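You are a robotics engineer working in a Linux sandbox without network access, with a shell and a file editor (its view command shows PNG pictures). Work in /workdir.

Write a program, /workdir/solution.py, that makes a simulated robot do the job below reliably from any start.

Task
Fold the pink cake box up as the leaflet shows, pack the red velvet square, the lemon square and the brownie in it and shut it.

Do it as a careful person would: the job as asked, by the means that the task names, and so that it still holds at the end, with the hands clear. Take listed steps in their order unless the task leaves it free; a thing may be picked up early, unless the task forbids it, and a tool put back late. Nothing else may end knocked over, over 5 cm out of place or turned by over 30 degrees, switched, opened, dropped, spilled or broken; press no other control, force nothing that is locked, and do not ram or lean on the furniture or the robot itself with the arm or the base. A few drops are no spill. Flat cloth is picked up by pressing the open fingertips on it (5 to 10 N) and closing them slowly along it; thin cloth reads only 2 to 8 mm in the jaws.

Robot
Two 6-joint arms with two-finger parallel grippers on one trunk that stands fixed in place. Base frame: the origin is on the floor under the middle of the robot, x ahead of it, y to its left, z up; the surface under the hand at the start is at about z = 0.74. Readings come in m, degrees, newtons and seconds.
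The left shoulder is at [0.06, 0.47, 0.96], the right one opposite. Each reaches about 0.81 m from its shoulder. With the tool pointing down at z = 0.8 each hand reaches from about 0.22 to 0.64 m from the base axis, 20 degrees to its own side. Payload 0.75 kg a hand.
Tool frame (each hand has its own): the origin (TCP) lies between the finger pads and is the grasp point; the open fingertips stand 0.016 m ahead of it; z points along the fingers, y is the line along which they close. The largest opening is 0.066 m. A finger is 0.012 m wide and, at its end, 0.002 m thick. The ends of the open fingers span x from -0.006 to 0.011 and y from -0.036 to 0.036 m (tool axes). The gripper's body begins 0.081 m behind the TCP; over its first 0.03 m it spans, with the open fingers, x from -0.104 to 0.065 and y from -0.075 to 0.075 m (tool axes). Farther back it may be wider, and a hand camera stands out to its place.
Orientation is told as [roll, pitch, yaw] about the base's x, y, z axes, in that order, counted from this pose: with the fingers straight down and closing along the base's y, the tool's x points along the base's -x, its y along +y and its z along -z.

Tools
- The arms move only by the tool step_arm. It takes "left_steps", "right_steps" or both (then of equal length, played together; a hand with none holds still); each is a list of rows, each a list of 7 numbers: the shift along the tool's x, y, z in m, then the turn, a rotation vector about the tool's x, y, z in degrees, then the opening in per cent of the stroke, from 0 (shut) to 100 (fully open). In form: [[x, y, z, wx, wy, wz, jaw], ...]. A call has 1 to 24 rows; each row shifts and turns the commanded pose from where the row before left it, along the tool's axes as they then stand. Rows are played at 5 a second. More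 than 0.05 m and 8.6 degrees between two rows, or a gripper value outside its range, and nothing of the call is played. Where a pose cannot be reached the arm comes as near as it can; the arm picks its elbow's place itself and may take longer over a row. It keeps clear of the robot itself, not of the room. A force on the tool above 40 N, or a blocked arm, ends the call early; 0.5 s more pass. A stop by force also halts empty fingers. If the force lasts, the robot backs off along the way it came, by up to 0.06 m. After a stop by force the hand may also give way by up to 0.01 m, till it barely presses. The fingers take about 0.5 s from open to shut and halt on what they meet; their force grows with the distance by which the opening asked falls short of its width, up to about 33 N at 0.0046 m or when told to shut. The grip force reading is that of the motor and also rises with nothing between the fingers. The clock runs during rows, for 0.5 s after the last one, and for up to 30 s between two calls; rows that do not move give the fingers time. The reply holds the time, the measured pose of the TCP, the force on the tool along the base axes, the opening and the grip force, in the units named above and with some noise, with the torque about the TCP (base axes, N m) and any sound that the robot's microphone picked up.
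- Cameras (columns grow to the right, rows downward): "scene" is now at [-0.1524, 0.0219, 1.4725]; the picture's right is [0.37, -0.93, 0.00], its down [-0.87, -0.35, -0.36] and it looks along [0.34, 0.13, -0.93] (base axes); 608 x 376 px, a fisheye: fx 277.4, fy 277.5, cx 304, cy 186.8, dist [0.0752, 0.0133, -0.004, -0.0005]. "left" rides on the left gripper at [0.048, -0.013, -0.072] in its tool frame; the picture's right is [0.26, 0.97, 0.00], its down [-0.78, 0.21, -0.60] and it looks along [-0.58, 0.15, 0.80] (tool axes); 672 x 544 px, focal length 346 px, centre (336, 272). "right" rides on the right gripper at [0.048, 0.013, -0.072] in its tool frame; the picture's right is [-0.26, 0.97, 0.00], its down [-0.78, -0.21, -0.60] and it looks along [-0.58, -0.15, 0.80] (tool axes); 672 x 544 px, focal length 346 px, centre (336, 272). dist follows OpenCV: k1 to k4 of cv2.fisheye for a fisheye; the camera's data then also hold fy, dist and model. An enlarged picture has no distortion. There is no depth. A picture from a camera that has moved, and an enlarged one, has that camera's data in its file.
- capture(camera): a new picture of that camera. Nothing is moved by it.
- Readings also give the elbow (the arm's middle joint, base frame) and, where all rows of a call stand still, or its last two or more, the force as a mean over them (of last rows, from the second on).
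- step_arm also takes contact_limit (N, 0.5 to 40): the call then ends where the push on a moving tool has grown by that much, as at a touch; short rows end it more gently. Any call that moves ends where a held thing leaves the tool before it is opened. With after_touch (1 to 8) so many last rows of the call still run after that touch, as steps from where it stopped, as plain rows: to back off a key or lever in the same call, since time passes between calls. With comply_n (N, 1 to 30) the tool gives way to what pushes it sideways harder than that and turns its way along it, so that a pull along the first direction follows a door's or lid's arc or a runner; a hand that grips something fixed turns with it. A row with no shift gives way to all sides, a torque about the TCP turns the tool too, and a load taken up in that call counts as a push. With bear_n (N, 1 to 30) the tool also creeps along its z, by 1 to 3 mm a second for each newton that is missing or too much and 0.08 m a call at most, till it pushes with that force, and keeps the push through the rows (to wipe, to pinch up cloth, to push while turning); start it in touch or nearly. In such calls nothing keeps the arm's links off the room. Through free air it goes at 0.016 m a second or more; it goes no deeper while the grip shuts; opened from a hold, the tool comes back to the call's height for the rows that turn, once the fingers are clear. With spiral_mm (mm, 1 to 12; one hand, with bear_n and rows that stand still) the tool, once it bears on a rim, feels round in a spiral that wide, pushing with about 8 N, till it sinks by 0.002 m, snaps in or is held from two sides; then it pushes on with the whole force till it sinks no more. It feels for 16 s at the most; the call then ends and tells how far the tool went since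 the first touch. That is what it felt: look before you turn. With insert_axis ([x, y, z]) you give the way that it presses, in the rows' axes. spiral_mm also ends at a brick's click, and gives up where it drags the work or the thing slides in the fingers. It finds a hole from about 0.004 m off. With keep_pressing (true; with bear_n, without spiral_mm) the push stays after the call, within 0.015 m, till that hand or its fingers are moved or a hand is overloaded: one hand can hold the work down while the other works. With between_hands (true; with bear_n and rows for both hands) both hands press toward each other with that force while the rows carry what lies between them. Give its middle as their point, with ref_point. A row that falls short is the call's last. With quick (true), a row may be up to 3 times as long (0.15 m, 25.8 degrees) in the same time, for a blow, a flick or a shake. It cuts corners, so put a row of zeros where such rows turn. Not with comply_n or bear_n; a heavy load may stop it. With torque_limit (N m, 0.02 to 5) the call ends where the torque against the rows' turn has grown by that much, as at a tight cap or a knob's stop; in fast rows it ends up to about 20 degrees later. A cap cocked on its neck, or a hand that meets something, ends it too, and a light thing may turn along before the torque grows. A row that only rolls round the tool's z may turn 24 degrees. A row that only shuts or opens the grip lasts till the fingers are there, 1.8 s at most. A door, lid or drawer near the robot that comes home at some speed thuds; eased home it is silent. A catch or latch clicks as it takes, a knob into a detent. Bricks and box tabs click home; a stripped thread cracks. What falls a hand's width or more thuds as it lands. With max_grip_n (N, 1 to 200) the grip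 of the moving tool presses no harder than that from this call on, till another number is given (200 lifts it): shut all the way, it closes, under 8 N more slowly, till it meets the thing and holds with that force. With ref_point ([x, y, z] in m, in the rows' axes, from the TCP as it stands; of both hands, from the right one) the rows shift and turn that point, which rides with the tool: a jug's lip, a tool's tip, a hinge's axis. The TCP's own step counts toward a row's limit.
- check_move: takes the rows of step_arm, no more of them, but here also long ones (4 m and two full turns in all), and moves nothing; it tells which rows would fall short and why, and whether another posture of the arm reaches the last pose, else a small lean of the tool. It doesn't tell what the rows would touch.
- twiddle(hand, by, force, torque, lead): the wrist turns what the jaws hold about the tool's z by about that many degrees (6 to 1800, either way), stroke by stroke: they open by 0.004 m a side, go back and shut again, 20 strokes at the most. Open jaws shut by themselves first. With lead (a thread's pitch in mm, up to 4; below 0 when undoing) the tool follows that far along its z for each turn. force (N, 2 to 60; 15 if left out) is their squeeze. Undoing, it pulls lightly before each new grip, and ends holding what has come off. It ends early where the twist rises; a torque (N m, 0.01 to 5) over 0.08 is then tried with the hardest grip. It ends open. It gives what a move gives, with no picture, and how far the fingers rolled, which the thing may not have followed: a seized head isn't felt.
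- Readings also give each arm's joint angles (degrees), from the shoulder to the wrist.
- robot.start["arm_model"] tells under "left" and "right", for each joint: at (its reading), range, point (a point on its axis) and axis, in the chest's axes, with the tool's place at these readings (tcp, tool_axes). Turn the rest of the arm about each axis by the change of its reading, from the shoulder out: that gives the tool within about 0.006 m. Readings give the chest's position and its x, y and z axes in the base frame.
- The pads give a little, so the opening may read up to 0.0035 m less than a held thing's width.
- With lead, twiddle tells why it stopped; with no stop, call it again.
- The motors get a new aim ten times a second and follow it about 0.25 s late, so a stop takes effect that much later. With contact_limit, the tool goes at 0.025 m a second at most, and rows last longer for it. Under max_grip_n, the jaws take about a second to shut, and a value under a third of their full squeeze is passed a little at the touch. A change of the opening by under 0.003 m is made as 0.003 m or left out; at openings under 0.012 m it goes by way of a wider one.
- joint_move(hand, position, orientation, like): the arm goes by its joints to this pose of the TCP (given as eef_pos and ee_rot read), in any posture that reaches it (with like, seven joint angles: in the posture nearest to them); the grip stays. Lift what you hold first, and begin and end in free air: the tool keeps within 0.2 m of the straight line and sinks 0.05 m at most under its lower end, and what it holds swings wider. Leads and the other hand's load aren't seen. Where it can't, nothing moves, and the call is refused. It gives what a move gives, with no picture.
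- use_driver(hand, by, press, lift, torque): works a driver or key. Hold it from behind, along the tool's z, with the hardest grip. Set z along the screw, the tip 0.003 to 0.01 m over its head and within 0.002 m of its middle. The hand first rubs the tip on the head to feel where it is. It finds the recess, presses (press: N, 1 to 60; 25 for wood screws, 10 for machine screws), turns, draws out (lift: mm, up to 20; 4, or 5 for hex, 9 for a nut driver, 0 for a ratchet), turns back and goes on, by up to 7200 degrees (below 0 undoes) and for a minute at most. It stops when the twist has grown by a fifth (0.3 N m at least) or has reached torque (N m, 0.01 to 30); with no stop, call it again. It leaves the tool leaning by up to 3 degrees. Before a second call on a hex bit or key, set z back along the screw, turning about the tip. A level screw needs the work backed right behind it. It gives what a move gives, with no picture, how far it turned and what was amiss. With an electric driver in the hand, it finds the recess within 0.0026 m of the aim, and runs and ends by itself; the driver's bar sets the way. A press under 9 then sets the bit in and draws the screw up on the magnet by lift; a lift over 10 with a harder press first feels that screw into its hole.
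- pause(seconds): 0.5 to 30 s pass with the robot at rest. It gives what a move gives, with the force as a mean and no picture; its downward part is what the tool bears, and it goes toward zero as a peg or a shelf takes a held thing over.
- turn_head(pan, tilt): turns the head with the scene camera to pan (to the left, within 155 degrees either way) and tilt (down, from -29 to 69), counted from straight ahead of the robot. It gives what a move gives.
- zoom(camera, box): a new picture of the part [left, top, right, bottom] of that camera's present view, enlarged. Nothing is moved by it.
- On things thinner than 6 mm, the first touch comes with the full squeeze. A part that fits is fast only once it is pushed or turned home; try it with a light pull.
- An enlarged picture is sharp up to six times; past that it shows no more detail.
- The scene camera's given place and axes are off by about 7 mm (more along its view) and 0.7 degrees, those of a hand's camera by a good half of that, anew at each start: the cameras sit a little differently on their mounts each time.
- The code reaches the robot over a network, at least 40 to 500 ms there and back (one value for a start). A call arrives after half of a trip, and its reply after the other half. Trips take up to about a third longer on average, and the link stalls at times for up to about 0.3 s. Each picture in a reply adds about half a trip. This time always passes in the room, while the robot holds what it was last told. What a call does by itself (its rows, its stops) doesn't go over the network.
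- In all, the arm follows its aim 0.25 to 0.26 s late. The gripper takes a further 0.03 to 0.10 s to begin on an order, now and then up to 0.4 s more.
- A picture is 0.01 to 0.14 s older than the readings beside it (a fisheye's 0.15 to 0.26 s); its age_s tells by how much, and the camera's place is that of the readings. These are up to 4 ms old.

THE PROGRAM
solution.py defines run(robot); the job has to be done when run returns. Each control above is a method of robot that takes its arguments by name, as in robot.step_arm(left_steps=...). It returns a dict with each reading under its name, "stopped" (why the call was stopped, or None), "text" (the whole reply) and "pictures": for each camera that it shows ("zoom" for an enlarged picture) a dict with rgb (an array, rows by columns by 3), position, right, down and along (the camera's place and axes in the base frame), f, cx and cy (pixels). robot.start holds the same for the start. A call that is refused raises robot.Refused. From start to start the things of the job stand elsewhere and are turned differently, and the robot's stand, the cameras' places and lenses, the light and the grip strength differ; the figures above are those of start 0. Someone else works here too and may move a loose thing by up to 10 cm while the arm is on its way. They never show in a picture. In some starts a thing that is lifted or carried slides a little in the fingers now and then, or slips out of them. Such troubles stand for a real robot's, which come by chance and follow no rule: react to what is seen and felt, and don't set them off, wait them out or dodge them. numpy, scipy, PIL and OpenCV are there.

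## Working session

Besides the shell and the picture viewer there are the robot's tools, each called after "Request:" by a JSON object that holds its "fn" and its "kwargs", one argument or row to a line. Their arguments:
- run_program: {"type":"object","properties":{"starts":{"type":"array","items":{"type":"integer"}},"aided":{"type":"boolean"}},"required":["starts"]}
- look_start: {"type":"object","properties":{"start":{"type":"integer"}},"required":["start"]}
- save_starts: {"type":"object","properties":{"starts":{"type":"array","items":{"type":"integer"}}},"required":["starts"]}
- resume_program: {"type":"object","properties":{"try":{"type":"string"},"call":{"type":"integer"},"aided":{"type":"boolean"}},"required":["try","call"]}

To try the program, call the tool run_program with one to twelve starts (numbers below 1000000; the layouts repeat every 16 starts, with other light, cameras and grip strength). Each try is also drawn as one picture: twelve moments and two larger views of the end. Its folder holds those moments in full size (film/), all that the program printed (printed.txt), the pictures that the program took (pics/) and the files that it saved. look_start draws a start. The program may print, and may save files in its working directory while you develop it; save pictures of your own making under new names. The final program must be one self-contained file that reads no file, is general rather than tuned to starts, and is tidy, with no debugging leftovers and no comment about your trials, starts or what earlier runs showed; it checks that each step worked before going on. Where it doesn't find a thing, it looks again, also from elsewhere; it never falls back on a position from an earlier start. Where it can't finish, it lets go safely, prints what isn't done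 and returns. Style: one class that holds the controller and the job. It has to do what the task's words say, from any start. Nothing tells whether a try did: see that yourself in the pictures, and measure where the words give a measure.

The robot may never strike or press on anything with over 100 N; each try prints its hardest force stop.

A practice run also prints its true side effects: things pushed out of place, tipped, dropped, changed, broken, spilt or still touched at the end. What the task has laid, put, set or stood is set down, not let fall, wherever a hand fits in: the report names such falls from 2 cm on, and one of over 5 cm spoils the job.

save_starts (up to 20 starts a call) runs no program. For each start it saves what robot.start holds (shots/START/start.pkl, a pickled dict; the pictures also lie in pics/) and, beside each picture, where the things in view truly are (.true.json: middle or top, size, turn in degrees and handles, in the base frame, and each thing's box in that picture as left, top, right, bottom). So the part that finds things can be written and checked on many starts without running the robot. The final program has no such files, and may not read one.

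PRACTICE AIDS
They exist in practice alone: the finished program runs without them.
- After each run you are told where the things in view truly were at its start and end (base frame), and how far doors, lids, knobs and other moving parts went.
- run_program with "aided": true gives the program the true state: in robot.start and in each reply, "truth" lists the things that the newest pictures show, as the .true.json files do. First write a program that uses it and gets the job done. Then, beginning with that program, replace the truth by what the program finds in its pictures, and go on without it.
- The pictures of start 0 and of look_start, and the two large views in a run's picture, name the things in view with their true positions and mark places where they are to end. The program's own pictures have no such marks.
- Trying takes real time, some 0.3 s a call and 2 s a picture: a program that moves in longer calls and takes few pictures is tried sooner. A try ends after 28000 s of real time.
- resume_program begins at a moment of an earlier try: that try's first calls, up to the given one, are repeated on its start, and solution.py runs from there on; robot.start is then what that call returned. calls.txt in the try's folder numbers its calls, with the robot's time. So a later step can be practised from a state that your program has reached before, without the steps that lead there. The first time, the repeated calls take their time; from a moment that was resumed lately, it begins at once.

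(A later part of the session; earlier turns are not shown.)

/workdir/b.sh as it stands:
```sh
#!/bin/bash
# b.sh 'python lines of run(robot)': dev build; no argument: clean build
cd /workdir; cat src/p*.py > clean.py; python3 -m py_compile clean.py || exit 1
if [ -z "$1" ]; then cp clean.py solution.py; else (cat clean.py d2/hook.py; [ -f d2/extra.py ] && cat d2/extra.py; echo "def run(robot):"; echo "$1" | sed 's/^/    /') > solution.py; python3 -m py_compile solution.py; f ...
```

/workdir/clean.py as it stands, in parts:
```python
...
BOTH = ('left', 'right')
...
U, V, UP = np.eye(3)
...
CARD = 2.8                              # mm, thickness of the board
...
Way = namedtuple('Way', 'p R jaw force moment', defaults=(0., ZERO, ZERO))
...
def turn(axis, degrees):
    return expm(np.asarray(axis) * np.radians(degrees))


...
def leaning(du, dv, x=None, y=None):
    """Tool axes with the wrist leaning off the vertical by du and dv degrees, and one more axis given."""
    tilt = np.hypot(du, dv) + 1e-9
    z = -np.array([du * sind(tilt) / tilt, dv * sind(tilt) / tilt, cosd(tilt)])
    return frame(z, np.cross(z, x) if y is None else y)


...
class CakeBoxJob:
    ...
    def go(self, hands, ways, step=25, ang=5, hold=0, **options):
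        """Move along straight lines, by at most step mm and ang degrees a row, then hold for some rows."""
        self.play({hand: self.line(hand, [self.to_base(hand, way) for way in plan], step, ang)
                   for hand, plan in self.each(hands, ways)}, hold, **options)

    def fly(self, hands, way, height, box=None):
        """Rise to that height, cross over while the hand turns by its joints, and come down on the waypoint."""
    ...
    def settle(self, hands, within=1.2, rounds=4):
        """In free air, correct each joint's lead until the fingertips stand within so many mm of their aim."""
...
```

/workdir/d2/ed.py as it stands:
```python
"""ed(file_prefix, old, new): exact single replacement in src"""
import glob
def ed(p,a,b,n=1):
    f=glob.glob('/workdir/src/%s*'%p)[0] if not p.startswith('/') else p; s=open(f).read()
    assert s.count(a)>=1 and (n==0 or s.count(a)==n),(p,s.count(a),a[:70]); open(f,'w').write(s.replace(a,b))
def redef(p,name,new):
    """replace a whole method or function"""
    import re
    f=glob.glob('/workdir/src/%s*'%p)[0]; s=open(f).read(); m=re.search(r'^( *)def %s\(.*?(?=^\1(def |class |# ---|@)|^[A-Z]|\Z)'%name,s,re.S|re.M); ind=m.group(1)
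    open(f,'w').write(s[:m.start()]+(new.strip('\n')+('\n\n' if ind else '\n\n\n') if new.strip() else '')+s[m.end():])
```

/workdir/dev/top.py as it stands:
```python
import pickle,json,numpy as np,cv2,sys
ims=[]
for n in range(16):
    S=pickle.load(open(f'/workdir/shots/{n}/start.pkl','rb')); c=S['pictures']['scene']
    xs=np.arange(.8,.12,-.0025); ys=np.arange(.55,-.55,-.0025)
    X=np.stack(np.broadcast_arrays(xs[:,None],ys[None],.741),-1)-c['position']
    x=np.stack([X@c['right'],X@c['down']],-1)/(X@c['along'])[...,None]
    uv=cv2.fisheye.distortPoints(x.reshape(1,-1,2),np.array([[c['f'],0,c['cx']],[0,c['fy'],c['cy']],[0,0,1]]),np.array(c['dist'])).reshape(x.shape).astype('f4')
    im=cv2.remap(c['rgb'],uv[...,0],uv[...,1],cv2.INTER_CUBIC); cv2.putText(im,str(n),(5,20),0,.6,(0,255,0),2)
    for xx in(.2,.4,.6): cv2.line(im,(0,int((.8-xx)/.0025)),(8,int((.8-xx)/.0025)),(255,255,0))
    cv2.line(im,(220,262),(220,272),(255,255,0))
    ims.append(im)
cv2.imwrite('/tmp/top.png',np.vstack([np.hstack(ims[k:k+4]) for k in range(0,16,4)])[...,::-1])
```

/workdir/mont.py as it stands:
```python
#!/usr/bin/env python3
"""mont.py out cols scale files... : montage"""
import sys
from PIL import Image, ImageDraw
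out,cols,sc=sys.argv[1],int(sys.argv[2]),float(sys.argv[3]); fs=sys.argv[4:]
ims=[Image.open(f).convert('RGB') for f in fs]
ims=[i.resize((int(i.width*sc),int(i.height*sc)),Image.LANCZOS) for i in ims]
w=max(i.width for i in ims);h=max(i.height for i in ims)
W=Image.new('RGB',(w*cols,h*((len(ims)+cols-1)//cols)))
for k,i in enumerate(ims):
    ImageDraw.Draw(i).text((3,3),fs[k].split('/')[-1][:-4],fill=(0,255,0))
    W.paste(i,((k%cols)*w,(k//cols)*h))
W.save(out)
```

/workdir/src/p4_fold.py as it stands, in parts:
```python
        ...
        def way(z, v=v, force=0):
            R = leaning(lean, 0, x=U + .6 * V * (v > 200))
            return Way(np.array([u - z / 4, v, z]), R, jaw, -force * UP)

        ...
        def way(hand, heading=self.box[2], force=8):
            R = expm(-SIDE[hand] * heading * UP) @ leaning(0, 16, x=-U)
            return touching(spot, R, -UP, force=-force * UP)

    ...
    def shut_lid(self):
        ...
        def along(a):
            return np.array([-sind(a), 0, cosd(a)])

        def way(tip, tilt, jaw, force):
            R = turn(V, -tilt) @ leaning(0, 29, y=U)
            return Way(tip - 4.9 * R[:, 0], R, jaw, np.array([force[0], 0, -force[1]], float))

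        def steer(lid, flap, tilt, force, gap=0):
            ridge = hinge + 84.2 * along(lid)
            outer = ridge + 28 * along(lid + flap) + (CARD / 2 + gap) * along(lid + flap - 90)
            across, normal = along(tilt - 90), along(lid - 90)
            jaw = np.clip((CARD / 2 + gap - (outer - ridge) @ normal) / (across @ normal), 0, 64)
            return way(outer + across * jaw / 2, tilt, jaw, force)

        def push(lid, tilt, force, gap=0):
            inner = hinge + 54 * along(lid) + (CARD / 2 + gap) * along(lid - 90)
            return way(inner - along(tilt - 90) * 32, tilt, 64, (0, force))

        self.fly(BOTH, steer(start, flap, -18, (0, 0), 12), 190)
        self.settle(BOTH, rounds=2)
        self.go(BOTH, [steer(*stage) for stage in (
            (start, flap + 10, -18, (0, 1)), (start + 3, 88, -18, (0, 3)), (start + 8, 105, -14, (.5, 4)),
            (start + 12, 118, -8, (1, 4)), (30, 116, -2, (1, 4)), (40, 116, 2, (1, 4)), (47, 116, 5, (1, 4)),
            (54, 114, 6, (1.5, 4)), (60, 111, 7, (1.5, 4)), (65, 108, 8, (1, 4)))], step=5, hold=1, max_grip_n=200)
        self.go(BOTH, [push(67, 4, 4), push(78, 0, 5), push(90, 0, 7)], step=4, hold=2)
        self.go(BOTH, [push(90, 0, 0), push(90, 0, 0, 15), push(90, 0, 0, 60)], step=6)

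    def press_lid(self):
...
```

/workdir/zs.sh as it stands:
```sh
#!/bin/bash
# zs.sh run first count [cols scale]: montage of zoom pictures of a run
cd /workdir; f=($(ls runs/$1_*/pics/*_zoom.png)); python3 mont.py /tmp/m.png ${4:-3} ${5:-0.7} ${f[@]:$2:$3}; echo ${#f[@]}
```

View /tmp/m.png

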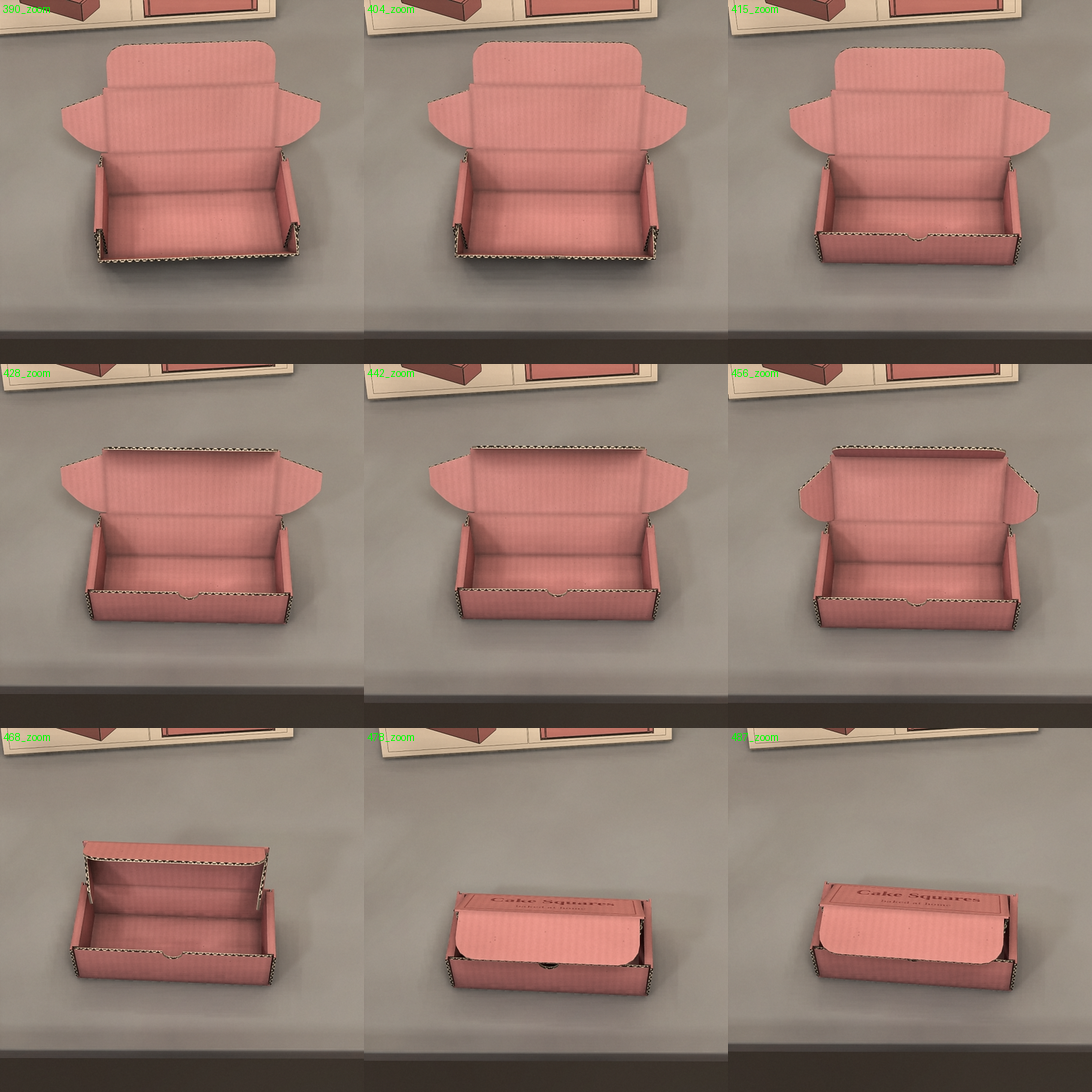

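```bash
cd /workdir; ./zs.sh 077 6 4 2 0.9; cat d2/lg.py; python3 d2/lg.py 077 412 420
```

```text
10
import pickle,sys,glob,numpy as np
np.set_printoptions(precision=0,suppress=True)
L=pickle.load(open(glob.glob('/workdir/runs/%s/log.pk'%(sys.argv[1]+'_*'*('_' not in sys.argv[1])))[0],'rb')); a,b=map(int,sys.argv[2:4])
for n,r in L:
    if a<=n<=b: print(n,*['%s %s F%s |%d| o%d'%(h[0],np.array(r[h+'_eef_pos'])*1e3,np.array(r[h+'_ft_force']),np.linalg.norm(r[h+'_ft_force']),r[h+'_opening']*1e3) for h in('left','right')])
412 l [413.  86. 937.] F[ 2. -1.  5.] |5| o33 r [401. -59. 926.] F[2. 1. 5.] |5| o32
413 l [410.  83. 932.] F[-13.  10.   0.] |16| o33 r [400. -58. 924.] F[2. 1. 4.] |4| o32
414 l [414.  86. 932.] F[-8.  6.  2.] |9| o33 r [403. -61. 923.] F[-14. -10.  -2.] |17| o32
415 l [354.  91. 842.] F[ 1. -1.  7.] |7| o40 r [345. -63. 835.] F[1. 4. 7.] |7| o41
416 l [352.  93. 829.] F[3. 0. 5.] |5| o52 r [343. -63. 822.] F[2. 0. 8.] |8| o52
417 l [326.  92. 825.] F[-0.  8. 20.] |21| o61 r [314. -60. 820.] F[-1. -7. 22.] |23| o63
418 l [321.  87. 886.] F[ 2. -2. -8.] |8| o62 r [312. -59. 874.] F[ 1.  0. -8.] |8| o64
419 l [329. 368. 921.] F[11. -3. -4.] |12| o62 r [ 320. -378.  919.] F[10.  3. -3.] |11| o64
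```

View /tmp/m.png

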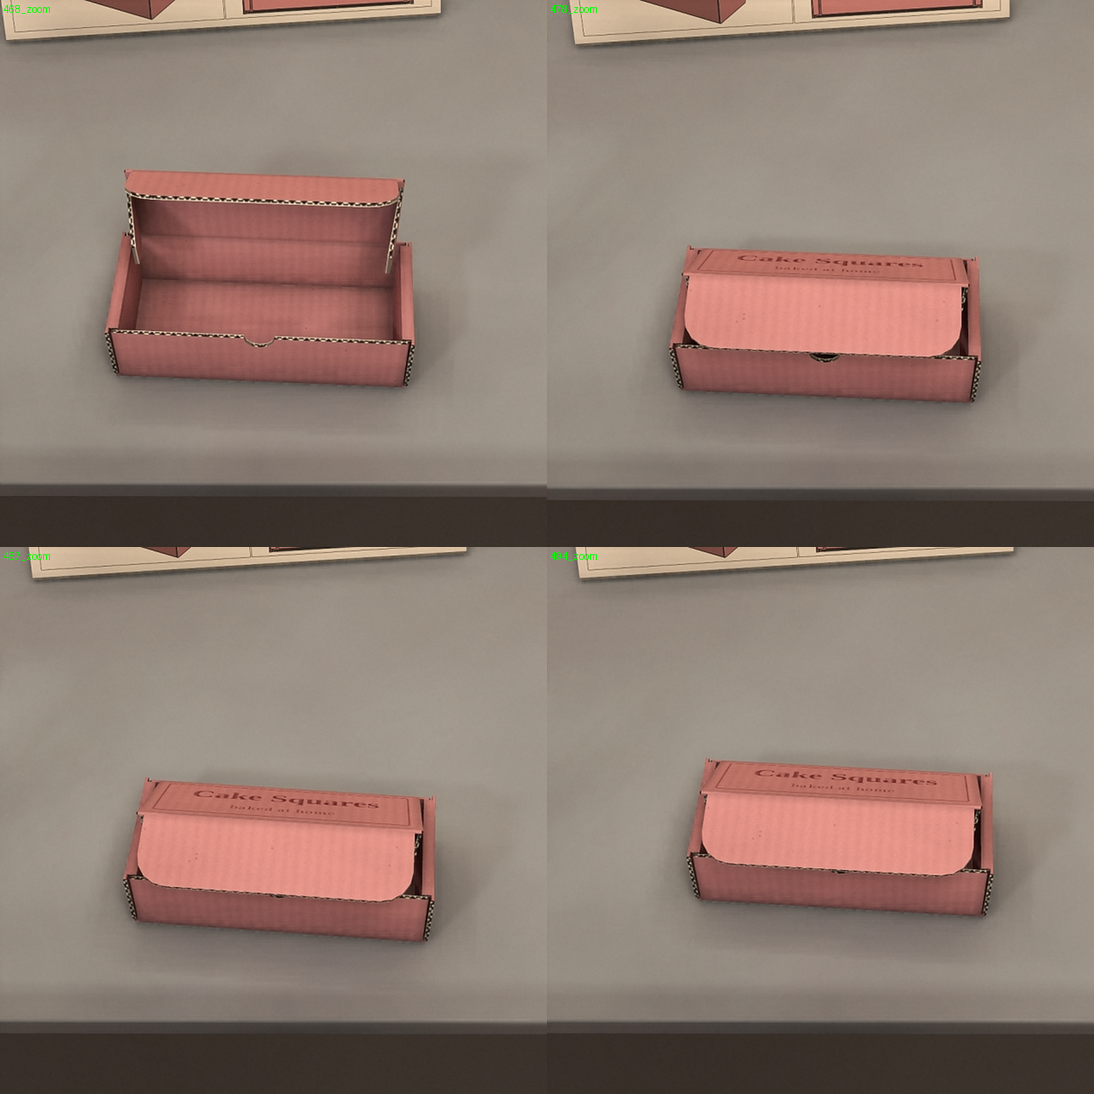

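```bash
cd /workdir
grep -n "def shut" -A32 dev/steps.py dev/top.py dev/e2[678].py | head -90; cat runs/053*/printed.txt | tail -30; ./b.sh "s=begin(robot,'077_start2/411'); s.limit=1; s.angle.update(back=90,lid=0); s.watch('shut_lid',3,at=(0,0,70),half=56); play(s,'shut')"
```

```text
dev/steps.py:231:def shut(s,h,g=1,show=None):
dev/steps.py-232-    D=lambda a:np.array([-sind(a),0,cosd(a)]); a0=s.ang['flap']
dev/steps.py-233-    def G(th,phi,tilt,gap=0,F=0):
dev/steps.py-234-        ridge=np.array([44,15,59.4])+84.2*D(th); f=ridge+26*D(th+phi)+(1.4+gap)*D(th+phi-90); y=D(tilt-90); n=D(th-90)
dev/steps.py-235-        op=np.clip((1.4+gap-(f-ridge)@n)/(y@n),0,64); R=expm(-vec(s,h,(0,1,0))*SIDE[h]*np.radians(tilt))@s.ori(h,(0,14),y=(g,0,0))
dev/steps.py-236-        return s.B(*((f+y*op/2)*[1,SIDE[h],1])),R,op/.66,wrench(s,h,(0,0,-F))
dev/steps.py-237-    s.fly(z=185,**{h:G(0,a0,-5,12)[:3]}); s.settle(h,n=2); show and show('at')
dev/steps.py-238-    for A in([(0,a0+10,-5,0,2),(2,88,-5,0,5),(6,100,-3,0,8)],[(a,102,a*.3,0,9) for a in(15,25,35)],[(a,102,a*.33,0,9) for a in(45,55,64)]):
dev/steps.py-239-        s.go(**{h:[G(*a) for a in A]},step=.006,hold=1); show and show('%d'%A[-1][0])
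dev/steps.py-240-    def P(th,tilt,jaw,F,gap=0):
dev/steps.py-241-        R=expm(-vec(s,h,(0,1,0))*SIDE[h]*np.radians(tilt))@s.ori(h,(0,14),y=(g,0,0)); p=np.array([44,15,59.4])+np.interp(th,[64,85],[48,66])*D(th)+(2.5+gap)*D(th-90)-D(tilt-90)*jaw*.33
dev/steps.py-242-        return s.B(*(p*[1,SIDE[h],1])),R,jaw,wrench(s,h,(0,0,-F))
dev/steps.py-243-    s.go(**{h:[P(66,8,75,8),P(72,-8,50,8),P(80,-8,20,8),P(90,-4,0,10)]},step=.005,hold=1); show and show('down')
dev/steps.py-244-    s.go(**{h:[P(92,-4,0,20)]},hold=3); show and show('press'); return lambda:s.go(**{h:[P(90,-4,0,0),P(90,-4,0,0,15),P(90,-4,0,0,80)]},step=.006)
dev/steps.py-245-def flap(s,top=118,k=70,show=None):
dev/steps.py-246-    R=frame((-cosd(k),-sind(k),0),(0,0,1)); D=(-1,0,-4); end=.63*(top-15)
dev/steps.py-247-    G=lambda h,a,*k,**kw:carry(s,h,'flap',(218,70),R,dict(flap=a),*k,**kw)
dev/steps.py-248-    s.fly(z=150,**each(lambda h:G(h,0,back=36,jaw=60)[:3])); s.go(**each(lambda h:[G(h,0,jaw=60)]),step=.01,hold=1); s.settle(*HANDS,n=2)
dev/steps.py-249-    s.go(**each(lambda h:[G(h,0)]),hold=5,max_grip_n=30); show and show('grip')
dev/steps.py-250-    for A in np.array_split(np.linspace(6,top,15),3):
dev/steps.py-251-        s.go(**each(lambda h:[G(h,a,min(6,a),D,.18*min(1,a/20)) for a in A]),step=.008,ang=4,hold=1); show and show('%d'%A[-1])
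dev/steps.py-252-    s.go(**each(lambda h:[G(h,end+q*(top-end),6*q,D,.18*q) for q in(.75,.5,.25,0)]),step=.008,ang=4); letgo(s); show and show('off')
dev/steps.py-253-def wings(s,top=100,k=55,g=-1,show=None):
dev/steps.py-254-    R=frame((-cosd(k),-sind(k),0),(0,0,g)); e={'left':s.ang['Lwing'],'right':s.ang['Rwing']}; D=(-1,0,-3); end=.63*(top-15)
dev/steps.py-255-    G=lambda h,a,*k,**kw:carry(s,h,'Lwing',(146,123),R,dict(Lwing=a),*k,**kw)
dev/steps.py-256-    s.fly(z=130,**each(lambda h:G(h,e[h],back=38,jaw=60)[:3])); s.go(**each(lambda h:[G(h,e[h],jaw=60)]),step=.01,hold=1); s.settle(*HANDS,n=2)
dev/steps.py-257-    s.go(**each(lambda h:[G(h,e[h])]),hold=5,max_grip_n=25); show and show('grip')
dev/steps.py-258-    for A in np.array_split(np.linspace(25,top,10),2):
dev/steps.py-259-        s.go(**each(lambda h:[G(h,a,6,D,.15) for a in A]),step=.008,ang=4,hold=1); show and show('%d'%A[-1])
dev/steps.py-260-    s.go(**each(lambda h:[G(h,end+q*(top-end),6*q,D,.15*q) for q in(.75,.5,.25,0)]),step=.008,ang=4); letgo(s); show and show('off')
dev/steps.py-261-def wings(s,top=104,k=44,g=-1,show=None):
dev/steps.py-262-    R=frame((-cosd(k),-sind(k),0),(0,0,g)); e={'left':s.ang['Lwing'],'right':s.ang['Rwing']}; D=(-1,0,-3); end=.63*(top-15)
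dev/steps.py-263-    G=lambda h,a,*k,**kw:carry(s,h,'Lwing',(146,126),R,dict(Lwing=a),*k,**kw)
--
dev/steps.py:271:def shut(s,h,g=1,V=45,show=None):
dev/steps.py-272-    D=lambda a:np.array([-sind(a),0,cosd(a)]); a0=s.ang['flap']; o=HANDS[h=='left']; t0=s.ang['back']+s.ang['lid']-90
dev/steps.py-273-    Rt=lambda tilt:expm(-vec(s,h,(0,1,0))*SIDE[h]*np.radians(tilt))@s.ori(h,(0,22),y=(g,0,0))
dev/steps.py-274-    def G(th,phi,tilt,gap=0,F=0):
dev/steps.py-275-        ridge=np.array([44,V,59.4])+84.2*D(th); f=ridge+26*D(th+phi)+(1.4+gap)*D(th+phi-90); y=D(tilt-90); n=D(th-90)
dev/steps.py-276-        op=np.clip((1.4+gap-(f-ridge)@n)/(y@n),0,64)
dev/steps.py-277-        return s.B(*((f+y*op/2+[0,0,2])*[1,SIDE[h],1])),Rt(tilt),op/.66,wrench(s,h,(0,0,-F))
dev/steps.py-278-    def P(th,tilt,jaw,F,gap=0):
dev/steps.py-279-        p=np.array([44,V,59.4])+np.interp(th,[64,85],[48,66])*D(th)+(3.5+gap)*D(th-90)-D(tilt-90)*jaw*.33
dev/steps.py-280-        return s.B(*(p*[1,SIDE[h],1])),Rt(tilt),jaw,wrench(s,h,(0,0,-F))
dev/steps.py-281-    def Wall(a,gap=0,F=0):
dev/steps.py-282-        n=np.array([sind(a),0,cosd(a)]); return s.W(o,np.array([-44-45*cosd(a),60,1.4+45*sind(a)])-n*(4+gap),s.ori(o,(-2,38),x=(-1,0,0)),0,(1,0,0))+(wrench(s,o,(F,0,0)),)
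dev/steps.py-283-    s.fly(z=185,**{h:G(t0,a0,-5,12)[:3]}); s.fly(z=90,**{o:Wall(s.ang['front'],20)[:3]}); s.settle(h,o,n=2)
dev/steps.py-284-    s.go(**{h:[G(t0,a0+10,-5,0,2),G(t0+2,88,-5,0,5),G(t0+4,100,-3,0,7)]},step=.006,hold=1)
dev/steps.py-285-    s.go(**{o:[Wall(s.ang['front'],1)]},step=.005,hold=1); show and show('wall')
dev/steps.py-286-    for A in([(a,104,a*.3,0,5) for a in(20,35,45)],[(a,104,a*.33,0,4) for a in(55,64)]):
dev/steps.py-287-        s.go(**{h:[G(*a) for a in A]},step=.006,hold=1); show and show('%d'%A[-1][0])
dev/steps.py-288-    s.go(**{h:[P(66,8,75,4),P(72,-8,50,5),P(80,-8,20,6),P(90,-4,0,10)]},step=.005,hold=1); show and show('down')
dev/steps.py-289-    s.go(**{o:[Wall(91,0,6)]},step=.003,hold=2); show and show('wall')
dev/steps.py-290-    s.go(**{h:[P(92,-4,0,18)]},hold=3); show and show('press'); mark(s,'d')
dev/steps.py-291-    s.go(**{o:[Wall(88),Wall(85,20)]},step=.005); show and show('B off')
dev/steps.py-292-    s.go(**{h:[P(90,-4,0,0),P(90,-4,0,0,15),P(90,-4,0,0,80)]},step=.006); show and show('off')
dev/steps.py-293-def standfront(s,to=88,show=None):
dev/steps.py-294-    R=frame((cosd(25),-sind(25),0),(0,0,1)); a0=s.ang['front']
dev/steps.py-295-    G=lambda h,a,*k,**kw:carry(s,h,'front',(-79,62),R,dict(front=a),*k,**kw)
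dev/steps.py-296-    s.fly(z=110,**each(lambda h:G(h,a0,10,back=38,jaw=45)[:3])); s.go(**each(lambda h:[G(h,a0,5,jaw=45)]),step=.01,hold=1); s.settle(*HANDS,n=2)
dev/steps.py-297-    s.go(**each(lambda h:[G(h,a0)]),hold=5,max_grip_n=30); show and show('grip')
dev/steps.py-298-    s.go(**each(lambda h:[G(h,a0+5,3,(0,0,-3),.05),G(h,to-8,5,(0,0,-5),.15),G(h,to,6,(0,0,-5),.18)]),step=.005,ang=3,hold=2); show and show('up')
dev/steps.py-299-    s.go(**each(lambda h:[G(h,to-3,0,(0,0,-2))])); letgo(s,45); show and show('off')
dev/steps.py-300-def standfront(s,h,to=88,show=None):
dev/steps.py-301-    R=frame((cosd(12),-sind(12),0),(0,0,1)); a0=s.ang['front']
dev/steps.py-302-    G=lambda a,*k,**kw:carry(s,h,'front',(-77,30),R,dict(front=a),*k,**kw)
dev/steps.py-303-    s.fly(z=110,**{h:G(a0,14,back=40,jaw=55)[:3]}); s.go(**{h:[G(a0,10,jaw=55)]},step=.01,hold=1); s.settle(h,n=2)
--
dev/steps.py:307:def shut(s,V=68,L=29,r=28,show=None):
dev/steps.py-308-    D=lambda a:np.array([-sind(a),0,cosd(a)]); a0=s.ang['flap']; t0=s.ang['back']+s.ang['lid']-90
dev/steps.py-309-    Rt=lambda h,tilt:expm(-vec(s,h,(0,1,0))*SIDE[h]*np.radians(tilt))@s.ori(h,(0,L),y=(1,0,0))
dev/steps.py-310-    def place(h,p,tilt,op,F):
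dev/steps.py-311-        R=Rt(h,tilt); return s.B(*(p*[1,SIDE[h],1]))-R[:,0]*.0049,R,op/.66,wrench(s,h,(F[0],0,-F[1]))
dev/steps.py-312-    def G(h,th,phi,tilt,gap=0,F=(0,0)):
dev/steps.py-313-        ridge=np.array([43,V,59.4])+84.2*D(th); f=ridge+r*D(th+phi)+(1.4+gap)*D(th+phi-90); y=D(tilt-90); n=D(th-90)
dev/steps.py-314-        op=np.clip((1.4+gap-(f-ridge)@n)/(y@n),0,64); return place(h,f+y*op/2,tilt,op,F)
dev/steps.py-315-    def P(h,th,tilt,op,F,gap=0): return place(h,np.array([43,V,59.4])+np.interp(th,[64,85],[52,68])*D(th)+(1.4+gap)*D(th-90)-D(tilt-90)*op/2,tilt,op,(0,F))
dev/steps.py-316-    s.fly(z=190,**each(lambda h:G(h,t0,a0,-18,12)[:3])); s.settle(*HANDS,n=2)
dev/steps.py-317-    for A in([(t0,a0+10,-18,0,(0,1)),(t0+3,88,-18,0,(0,3)),(t0+8,105,-14,0,(.5,4)),(t0+12,118,-8,0,(1,4))],[(a,116,a*.4-14,0,(1,4)) for a in(30,40,47)],[(54,114,6,0,(1.5,4)),(60,111,7,0,(1.5,4)),(65,108,8,0,(1,4))]):
dev/steps.py-318-        s.go(**each(lambda h:[G(h,*a) for a in A]),step=.005,hold=1); show and show('%d'%A[-1][0])
dev/steps.py-319-    s.go(**each(lambda h:[P(h,67,2,50,3),P(h,72,-5,40,3)]),step=.005,hold=1); show and show('72')
dev/steps.py-320-    s.go(**each(lambda h:[P(h,80,-8,20,4),P(h,90,-4,0,5)]),step=.005,hold=1); show and show('down')
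dev/steps.py-321-    s.go(**each(lambda h:[P(h,93,-4,0,9)]),hold=3); show and show('press')
dev/steps.py-322-    s.go(**each(lambda h:[P(h,91,-4,0,0),P(h,90,-4,0,0,15),P(h,90,-4,0,0,60)]),step=.006); show and show('off')
dev/steps.py-323-def presslid(s,F=9,show=None):
dev/steps.py-324-    W=lambda h,z,F=0:s.W(h,(-26,55,z),s.ori(h,(0,16),x=(-1,0,0)),0,(0,0,-1))+(wrench(s,h,(0,0,-F)),)
dev/steps.py-325-    s.fly(z=110,**each(lambda h:W(h,90)[:3])); s.settle(*HANDS,n=2)
dev/steps.py-326-    s.go(**each(lambda h:[W(h,72),W(h,58,5),W(h,57,F)]),step=.003,hold=3); show and show('press')
dev/steps.py-327-    s.go(**each(lambda h:[W(h,60,1),W(h,70),W(h,100)]),step=.005); show and show('off')
press | front89 lid92 flap88 Lfear89 Lwing99 Louter90 Ltop87 Linner92 Rfear89 Rwing100 Router90 Rtop87 Rinner92 | d 1.1 -1.8 0.3 tilt 0 | l0,4,-2 F3,-4,17 r-1,0,-1 F1,2,15
off |  | d 1.3 -2.0 0.2 tilt 0 | l1,2,0 F0,0,-8 r0,2,3 F-1,-1,-8
look |  | d 1.3 -2.0 0.2 tilt 0 | l3,0,4 F12,-7,-3 r4,1,4 F12,5,-3
{'Router': 89.5, 'Louter': 89.5, 'Rtop': 86.9, 'Ltop': 87.0, 'Rfear': 89.3, 'Lfear': 89.3, 'Rinner': 92.4, 'Rbear': 89.3, 'Lbear': 89.3, 'Linner': 92.3, 'front': np.float64(88.85580697225151), 'Lwing': 99.2, 'Rwing': 100.0, 'lid': 91.5, 'flap': 88.1, 'back': np.float64(74.95355042627548)}
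look |  | d 0.0 0.0 0.0 tilt 0 | l0,2,0 F-10,6,0 r1,1,0 F-11,-4,-1
{'Router': 89.5, 'Louter': 89.5, 'Rtop': 86.9, 'Ltop': 87.0, 'Rfear': 89.3, 'Lfear': 89.3, 'Rinner': 92.4, 'Rbear': 89.3, 'Lbear': 89.3, 'Linner': 92.3, 'front': np.float64(88.85580697225151), 'Lwing': 99.2, 'Rwing': 100.0, 'lid': 91.5, 'flap': 88.1, 'back': np.float64(74.95355042627548)}
MARK e 422
```

Request:
{"fn": "resume_program", "kwargs": {
  "try": "077_start2",
  "call": 411,
  "aided": true
}}

```text
start 2: the program ran to its end; ended at 853 s after 15 calls; force stops 0; side effects: none; picture: runs/078_start2/film.png
truly, at the start (base frame, m): pink cake box middle [0.331, 0.067, 0.741], turned -70.0 degrees; red velvet square middle [0.415, 0.312, 0.755], turned -31.0 degrees; pink cake box inside top [0.335, 0.068, 0.743], turned -70.0 degrees; lemon square middle [0.556, 0.323, 0.754], turned -55.0 degrees; brownie middle [0.433, -0.281, 0.752], turned 74.0 degrees; pink cake box right front ear middle [0.306, -0.074, 0.741], turned to -0.0 degrees (shut 90.0, open 0.0); pink cake box front wall middle [0.263, 0.042, 0.741], turned to -0.0 degrees (shut 90.0, open 0.0); pink cake box right outer wall middle [0.377, -0.063, 0.741], turned to -0.0 degrees (shut 90.0, open 0.0); pink cake box right wall top middle [0.388, -0.093, 0.741], turned to -0.0 degrees (shut 90.0, open 0.0); pink cake box left lid wing middle [0.427, 0.226, 0.741], turned to 0.0 degrees (shut 90.0, open 0.0); pink cake box left back ear middle [0.356, 0.207, 0.741], turned to 0.0 degrees (shut 90.0, open 0.0); pink cake box right inner wall middle [0.399, -0.123, 0.741], turned to -0.0 degrees (shut 90.0, open 0.0); pink cake box left inner wall middle [0.263, 0.256, 0.741], turned to -0.0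 degrees (shut 90.0, open 0.0); pink cake box left wall top middle [0.274, 0.227, 0.741], turned to -0.0 degrees (shut 90.0, open 0.0); pink cake box right back ear middle [0.44, -0.026, 0.741], turned to 0.0 degrees (shut 90.0, open 0.0); pink cake box left outer wall middle [0.285, 0.196, 0.741], turned to -0.0 degrees (shut 90.0, open 0.0)
truly, at the end (base frame, m): pink cake box middle [0.346, 0.016, 0.741], turned -93.0 degrees; red velvet square middle [0.421, 0.313, 0.755], turned -32.0 degrees; lemon square middle [0.556, 0.323, 0.754], turned -55.0 degrees; brownie middle [0.432, -0.281, 0.752], turned 74.0 degrees; butter cube middle [0.315, -0.433, 0.757], turned -85.0 degrees; butter plate middle [0.315, -0.46, 0.744], turned -90.0 degrees; butter cube middle [0.315, -0.487, 0.757], turned -94.0 degrees; creaming paddle middle [0.445, -0.46, 0.786], turned 0.0 degrees; push pop lid middle [0.43, 0.473, 0.754], turned -90.0 degrees; pink cake box left wall top middle [0.351, 0.121, 0.8], turned to 87.0 degrees (shut 90.0, open 0.0); swirl-topped sponge middle [0.437, 0.572, 0.766], turned -90.0 degrees; pink cake box left lid wing middle [0.349, 0.11, 0.812], turned to 100.0 degrees (shut 90.0, open 0.0); pink cake box left outer wall middle [0.352, 0.125, 0.771], turned to 89.5 degrees (shut 90.0, open 0.0); pink cake box left front ear middle [0.327, 0.123, 0.769], turned to 89.3 degrees (shut 90.0, open 0.0); pink cake box left inner wall middle [0.351, 0.118, 0.772], turned to 92.3 degrees (shut 90.0, open 0.0); pink cake box right wall top middle [0.34, -0.089, 0.8], turned to 86.4 degrees (shut 90.0, open 0.0)
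truly, parts that move: pink cake box right front ear turns from 90 (shut) to 0 (open) degrees: -0 at the start, -0 to 89.3 on the way, 89.3 at the end; pink cake box front wall turns from 90 (shut) to 0 (open) degrees: -0 at the start, -0 to 90.9 on the way, 90.6 at the end; pink cake box right outer wall turns from 90 (shut) to 0 (open) degrees: -0 at the start, -0 to 89.6 on the way, 89.5 at the end; pink cake box right wall top turns from 90 (shut) to 0 (open) degrees: -0 at the start, -0 to 94.4 on the way, 86.4 at the end; pink cake box left lid wing turns from 90 (shut) to 0 (open) degrees: 0 at the start, 0 to 172 on the way, 100 at the end; pink cake box left back ear turns from 90 (shut) to 0 (open) degrees: 0 at the start, 0 to 0 on the way, 0 at the end; pink cake box right inner wall turns from 90 (shut) to 0 (open) degrees: -0 at the start, -0 to 93.4 on the way, 92.9 at the end; pink cake box left inner wall turns from 90 (shut) to 0 (open) degrees: -0 at the start, -0 to 93 on the way, 92.3 at the end
   L1165.0  | Lw100 Rw99 fl113 lid16 Lt87 Rt86 Li92 Ri93 F91 | d-1,-1,0 t0 l0,3,-6 F12,-10,0 o30 r1,4,-5 F11,11,0 o32
   L1165.1  | fl111 lid41 | d7,-1,1 t0 l4,4,-1 F9,-8,0 o34 r5,5,-1 F9,7,2 o33
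   L1165.2  | lid79 | d13,-1,1 t0 l0,3,-7 F1,-1,6 o53 r0,5,-7 F1,1,7 o53
   L1169.0  | lid87 | d-10,1,0 t0 l1,4,0 F0,7,20 o63 r0,4,0 F-5,-8,20 o63
   L1170.0  | fl56 lid47 | d-13,2,0 t0 l-1,-2,-1 F0,0,-9 o64 r-1,0,-4 F-1,0,-8 o64
#426 shut_lid | B93? lid49? fl100? Rfe85? | -19,23,-3 
NOT DONE: dev limit 
end #426 sim 852s real 24s cpu 1s
```

```bash
cd /workdir; ./zs.sh 078 0 9 3 0.65; cat runs/078*/printed.txt | head -8
```

```text
7
   L1165.0  | Lw100 Rw99 fl113 lid16 Lt87 Rt86 Li92 Ri93 F91 | d-1,-1,0 t0 l0,3,-6 F12,-10,0 o30 r1,4,-5 F11,11,0 o32
   L1165.1  | fl111 lid41 | d7,-1,1 t0 l4,4,-1 F9,-8,0 o34 r5,5,-1 F9,7,2 o33
   L1165.2  | lid79 | d13,-1,1 t0 l0,3,-7 F1,-1,6 o53 r0,5,-7 F1,1,7 o53
   L1169.0  | lid87 | d-10,1,0 t0 l1,4,0 F0,7,20 o63 r0,4,0 F-5,-8,20 o63
   L1170.0  | fl56 lid47 | d-13,2,0 t0 l-1,-2,-1 F0,0,-9 o64 r-1,0,-4 F-1,0,-8 o64
#426 shut_lid | B93? lid49? fl100? Rfe85? | -19,23,-3 
NOT DONE: dev limit 
end #426 sim 852s real 24s cpu 1s
```

View /tmp/m.png

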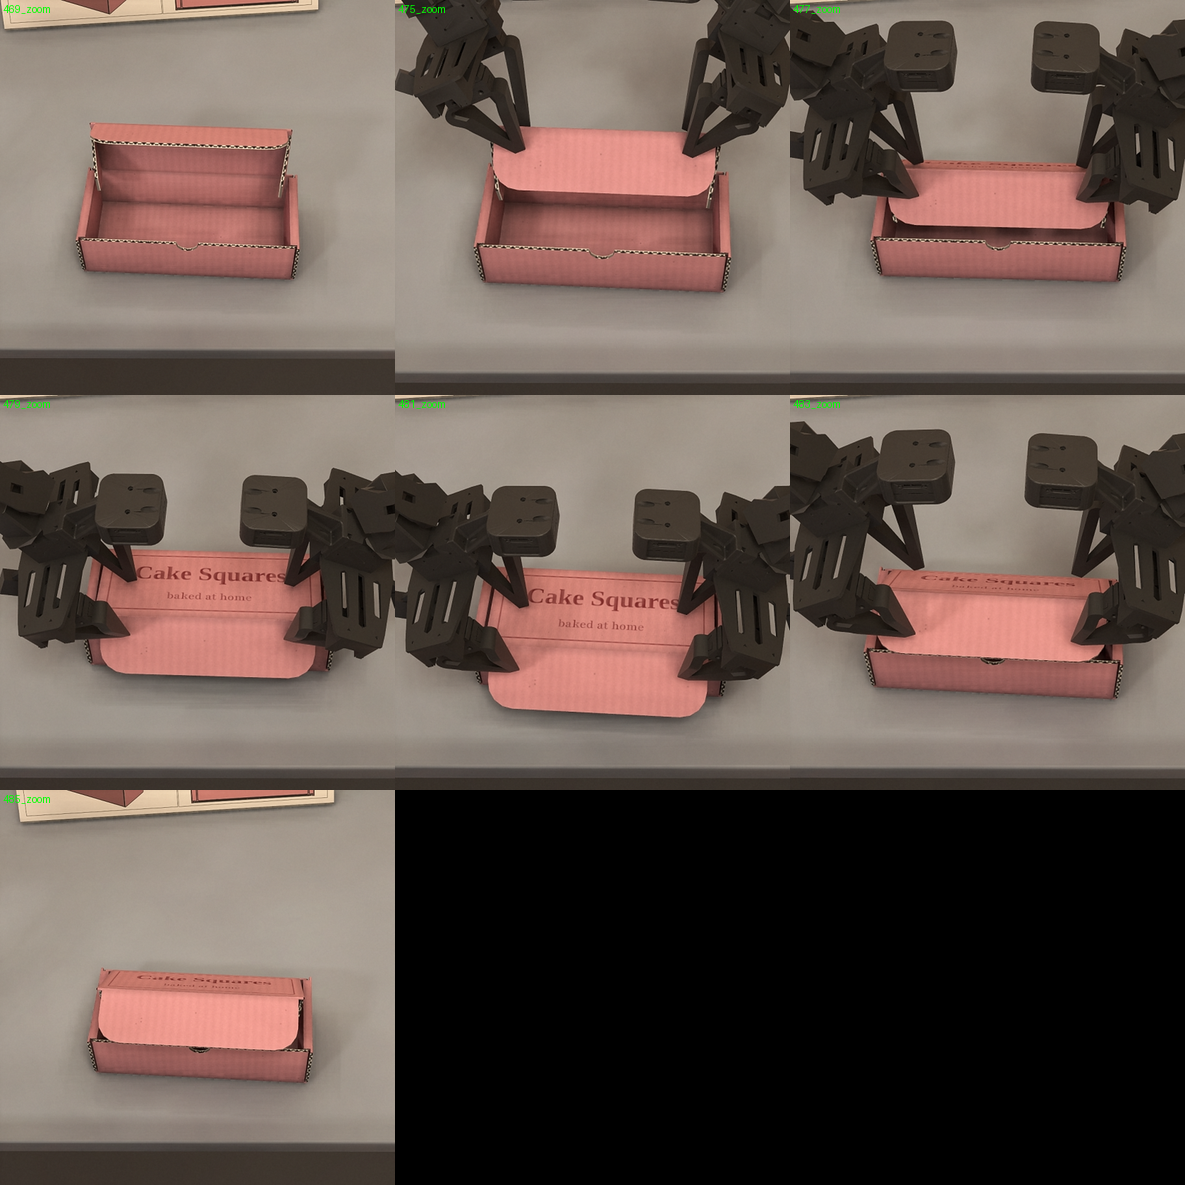

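```bash
cd /workdir; cat > /tmp/e.py <<'E'
exec(open('d2/ed.py').read())
ed('p4',"""        def steer(lid, flap, tilt, force, gap=0):
            ridge = hinge + 84.2 * along(lid)
            outer = ridge + 28 * along(lid + flap)""","""        def steer(lid, flap, tilt, r, force, gap=0):
            ridge = hinge + 84.2 * along(lid)
            outer = ridge + r * along(lid + flap)""")
ed('p4',"""        def way(tip, tilt, jaw, force):
            R = turn(V, -tilt) @ leaning(0, 29, y=U)
            return Way(tip - 4.9 * R[:, 0], R, jaw, np.array([force[0], 0, -force[1]], float))
""","""        def way(tip, tilt, jaw, force):
            R = turn(V, -tilt) @ leaning(0, 29, y=U)
            return Way(tip - 4.9 * R[:, 0], R, jaw, -force * UP)
""")
ed('p4',"""        def push(lid, tilt, force, gap=0):
            inner = hinge + 54 * along(lid) + (CARD / 2 + gap) * along(lid - 90)
            return way(inner - along(tilt - 90) * 32, tilt, 64, (0, force))

        self.fly(BOTH, steer(start, flap, -18, (0, 0), 12), 190)
        self.settle(BOTH, rounds=2)
        self.go(BOTH, [steer(*stage) for stage in (
            (start, flap + 10, -18, (0, 1)), (start + 3, 88, -18, (0, 3)), (start + 8, 105, -14, (.5, 4)),
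            (start + 12, 118, -8, (1, 4)), (30, 116, -2, (1, 4)), (40, 116, 2, (1, 4)), (47, 116, 5, (1, 4)),
            (54, 114, 6, (1.5, 4)), (60, 111, 7, (1.5, 4)), (65, 108, 8, (1, 4)))], step=5, hold=1, max_grip_n=200)
        self.go(BOTH, [push(67, 4, 4), push(78, 0, 5), push(90, 0, 7)], step=4, hold=2)
""","""        def push(lid, tilt, force, gap=0):
            inner = hinge + np.interp(lid, [65, 90], [47, 54]) * along(lid) + (CARD / 2 + gap) * along(lid - 90)
            return way(inner - along(tilt - 90) * 32, tilt, 64, force)

        self.fly(BOTH, steer(start, flap, -20, 32, 0, 12), 190)
        self.settle(BOTH, rounds=2)
        # Once the flap is curled, the inner finger keeps its place on the lid, lest it shove the box away.
        self.go(BOTH, [steer(*stage) for stage in (
            (start, flap + 10, -20, 32, 1), (start + 3, 88, -20, 35, 2), (start + 7, 105, -20, 38, 3),
            (start + 12, 120, -18, 40, 3), (30, 120, -6, 35.4, 3), (42, 120, 2, 31.4, 3), (48, 120, 6, 29.5, 3),
            (55, 120, 9, 27.3, 3), (63, 114, 11, 24.3, 3))], step=5, hold=1, max_grip_n=200)
        self.go(BOTH, [push(65, 8, 4), push(78, 2, 5), push(90, 0, 7)], step=4, hold=2)
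""")
E
python3 /tmp/e.py;./b.sh; python3 d2/mock.py -10 20 -3 shut_lid;  python3 d2/mock.py 10 -10 3 shut_lid; ./b.sh "s=begin(robot,'077_start2/411'); s.limit=1; s.angle.update(back=90,lid=0); s.watch('shut_lid',4,at=(0,0,70),half=56); play(s,'shut')"
```

```text
   shut_lid:1170 L flap 4, R flap 4
   shut_lid:1171 L flap 4, R flap 4
rows 96
   shut_lid:1170 L flap 4, R flap 4
   shut_lid:1171 L flap 4, R flap 4
rows 96
```

Request:
{"fn": "resume_program", "kwargs": {
  "try": "077_start2",
  "call": 411,
  "aided": true
}}

```text
start 2: the program ran to its end; ended at 854 s after 17 calls; force stops 0; side effects: none; picture: runs/079_start2/film.png
truly, at the start (base frame, m): pink cake box middle [0.331, 0.067, 0.741], turned -70.0 degrees; red velvet square middle [0.415, 0.312, 0.755], turned -31.0 degrees; pink cake box inside top [0.335, 0.068, 0.743], turned -70.0 degrees; lemon square middle [0.556, 0.323, 0.754], turned -55.0 degrees; brownie middle [0.433, -0.281, 0.752], turned 74.0 degrees; pink cake box right front ear middle [0.306, -0.074, 0.741], turned to -0.0 degrees (shut 90.0, open 0.0); pink cake box front wall middle [0.263, 0.042, 0.741], turned to -0.0 degrees (shut 90.0, open 0.0); pink cake box right outer wall middle [0.377, -0.063, 0.741], turned to -0.0 degrees (shut 90.0, open 0.0); pink cake box right wall top middle [0.388, -0.093, 0.741], turned to -0.0 degrees (shut 90.0, open 0.0); pink cake box left lid wing middle [0.427, 0.226, 0.741], turned to 0.0 degrees (shut 90.0, open 0.0); pink cake box left back ear middle [0.356, 0.207, 0.741], turned to 0.0 degrees (shut 90.0, open 0.0); pink cake box right inner wall middle [0.399, -0.123, 0.741], turned to -0.0 degrees (shut 90.0, open 0.0); pink cake box left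 inner wall middle [0.263, 0.256, 0.741], turned to -0.0 degrees (shut 90.0, open 0.0); pink cake box left wall top middle [0.274, 0.227, 0.741], turned to -0.0 degrees (shut 90.0, open 0.0); pink cake box right back ear middle [0.44, -0.026, 0.741], turned to 0.0 degrees (shut 90.0, open 0.0); pink cake box left outer wall middle [0.285, 0.196, 0.741], turned to -0.0 degrees (shut 90.0, open 0.0)
truly, at the end (base frame, m): pink cake box middle [0.349, 0.016, 0.741], turned -92.0 degrees; red velvet square middle [0.421, 0.313, 0.755], turned -32.0 degrees; lemon square middle [0.556, 0.323, 0.754], turned -55.0 degrees; brownie middle [0.432, -0.281, 0.752], turned 74.0 degrees; butter cube middle [0.315, -0.433, 0.757], turned -85.0 degrees; butter plate middle [0.315, -0.46, 0.744], turned -90.0 degrees; butter cube middle [0.315, -0.487, 0.757], turned -94.0 degrees; creaming paddle middle [0.445, -0.46, 0.786], turned 0.0 degrees; push pop lid middle [0.43, 0.473, 0.754], turned -90.0 degrees; push pop lid middle [0.52, 0.473, 0.754], turned -90.0 degrees; pink cake box left wall top middle [0.353, 0.121, 0.8], turned to 87.0 degrees (shut 90.0, open 0.0); swirl-topped sponge middle [0.437, 0.572, 0.766], turned -90.0 degrees; pink cake box left lid wing middle [0.351, 0.109, 0.813], turned to 100.0 degrees (shut 90.0, open 0.0); pink cake box left outer wall middle [0.353, 0.124, 0.771], turned to 89.5 degrees (shut 90.0, open 0.0); pink cake box left front ear middle [0.329, 0.122, 0.769], turned to 89.3 degrees (shut 90.0, open 0.0); pink cake box left inner wall middle [0.353, 0.117, 0.772], turned to 92.3 degrees (shut 90.0, open 0.0)
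truly, parts that move: pink cake box right front ear turns from 90 (shut) to 0 (open) degrees: -0 at the start, -0 to 89.3 on the way, 89.3 at the end; pink cake box front wall turns from 90 (shut) to 0 (open) degrees: -0 at the start, -0 to -0 on the way, -0 at the end; pink cake box right outer wall turns from 90 (shut) to 0 (open) degrees: -0 at the start, -0 to 89.5 on the way, 89.5 at the end; pink cake box right wall top turns from 90 (shut) to 0 (open) degrees: -0 at the start, -0 to 86.4 on the way, 86.4 at the end; pink cake box left lid wing turns from 90 (shut) to 0 (open) degrees: 0 at the start, 0 to 100.2 on the way, 100 at the end; pink cake box left back ear turns from 90 (shut) to 0 (open) degrees: 0 at the start, 0 to 0 on the way, 0 at the end; pink cake box right inner wall turns from 90 (shut) to 0 (open) degrees: -0 at the start, -0 to 92.9 on the way, 92.9 at the end; pink cake box left inner wall turns from 90 (shut) to 0 (open) degrees: -0 at the start, -0 to 92.3 on the way, 92.3 at the end
   L1166.0  | Lw100 Rw99 fl80 lid11 Lt87 Rt86 Li92 Ri93 F91 | d-2,-1,1 t0 l-1,1,-2 F11,-8,-1 o40 r1,2,-2 F13,9,0 o40
   L1166.1  | fl116 lid19 | d5,-1,1 t0 l1,2,-2 F10,-8,0 o43 r0,4,-2 F11,9,0 o43
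   L1166.2  | lid40 | d4,-1,1 t0 l3,2,-1 F11,-8,0 o40 r3,3,-1 F11,9,0 o40
   L1166.3  | fl102 lid56 | d4,-1,1 t0 l1,-1,4 F8,-5,1 o42 r2,2,2 F0,-5,15 o46
   L1170.0  | lid86 fl45 | d-4,1,0 t0 l5,4,0 F-8,9,15 o63 r4,3,1 F-4,-9,13 o62
   L1171.0  | fl57 lid46 | d-10,1,0 t0 l2,2,-1 F0,0,-7 o63 r2,2,-3 F0,0,-7 o64
#428 shut_lid | B92? lid81? fl95? | -16,22,-2 
NOT DONE: dev limit 
end #428 sim 853s real 29s cpu 1s
```

```bash
cd /workdir; ./zs.sh 079 1 6 3 0.7
```

```text
8
```

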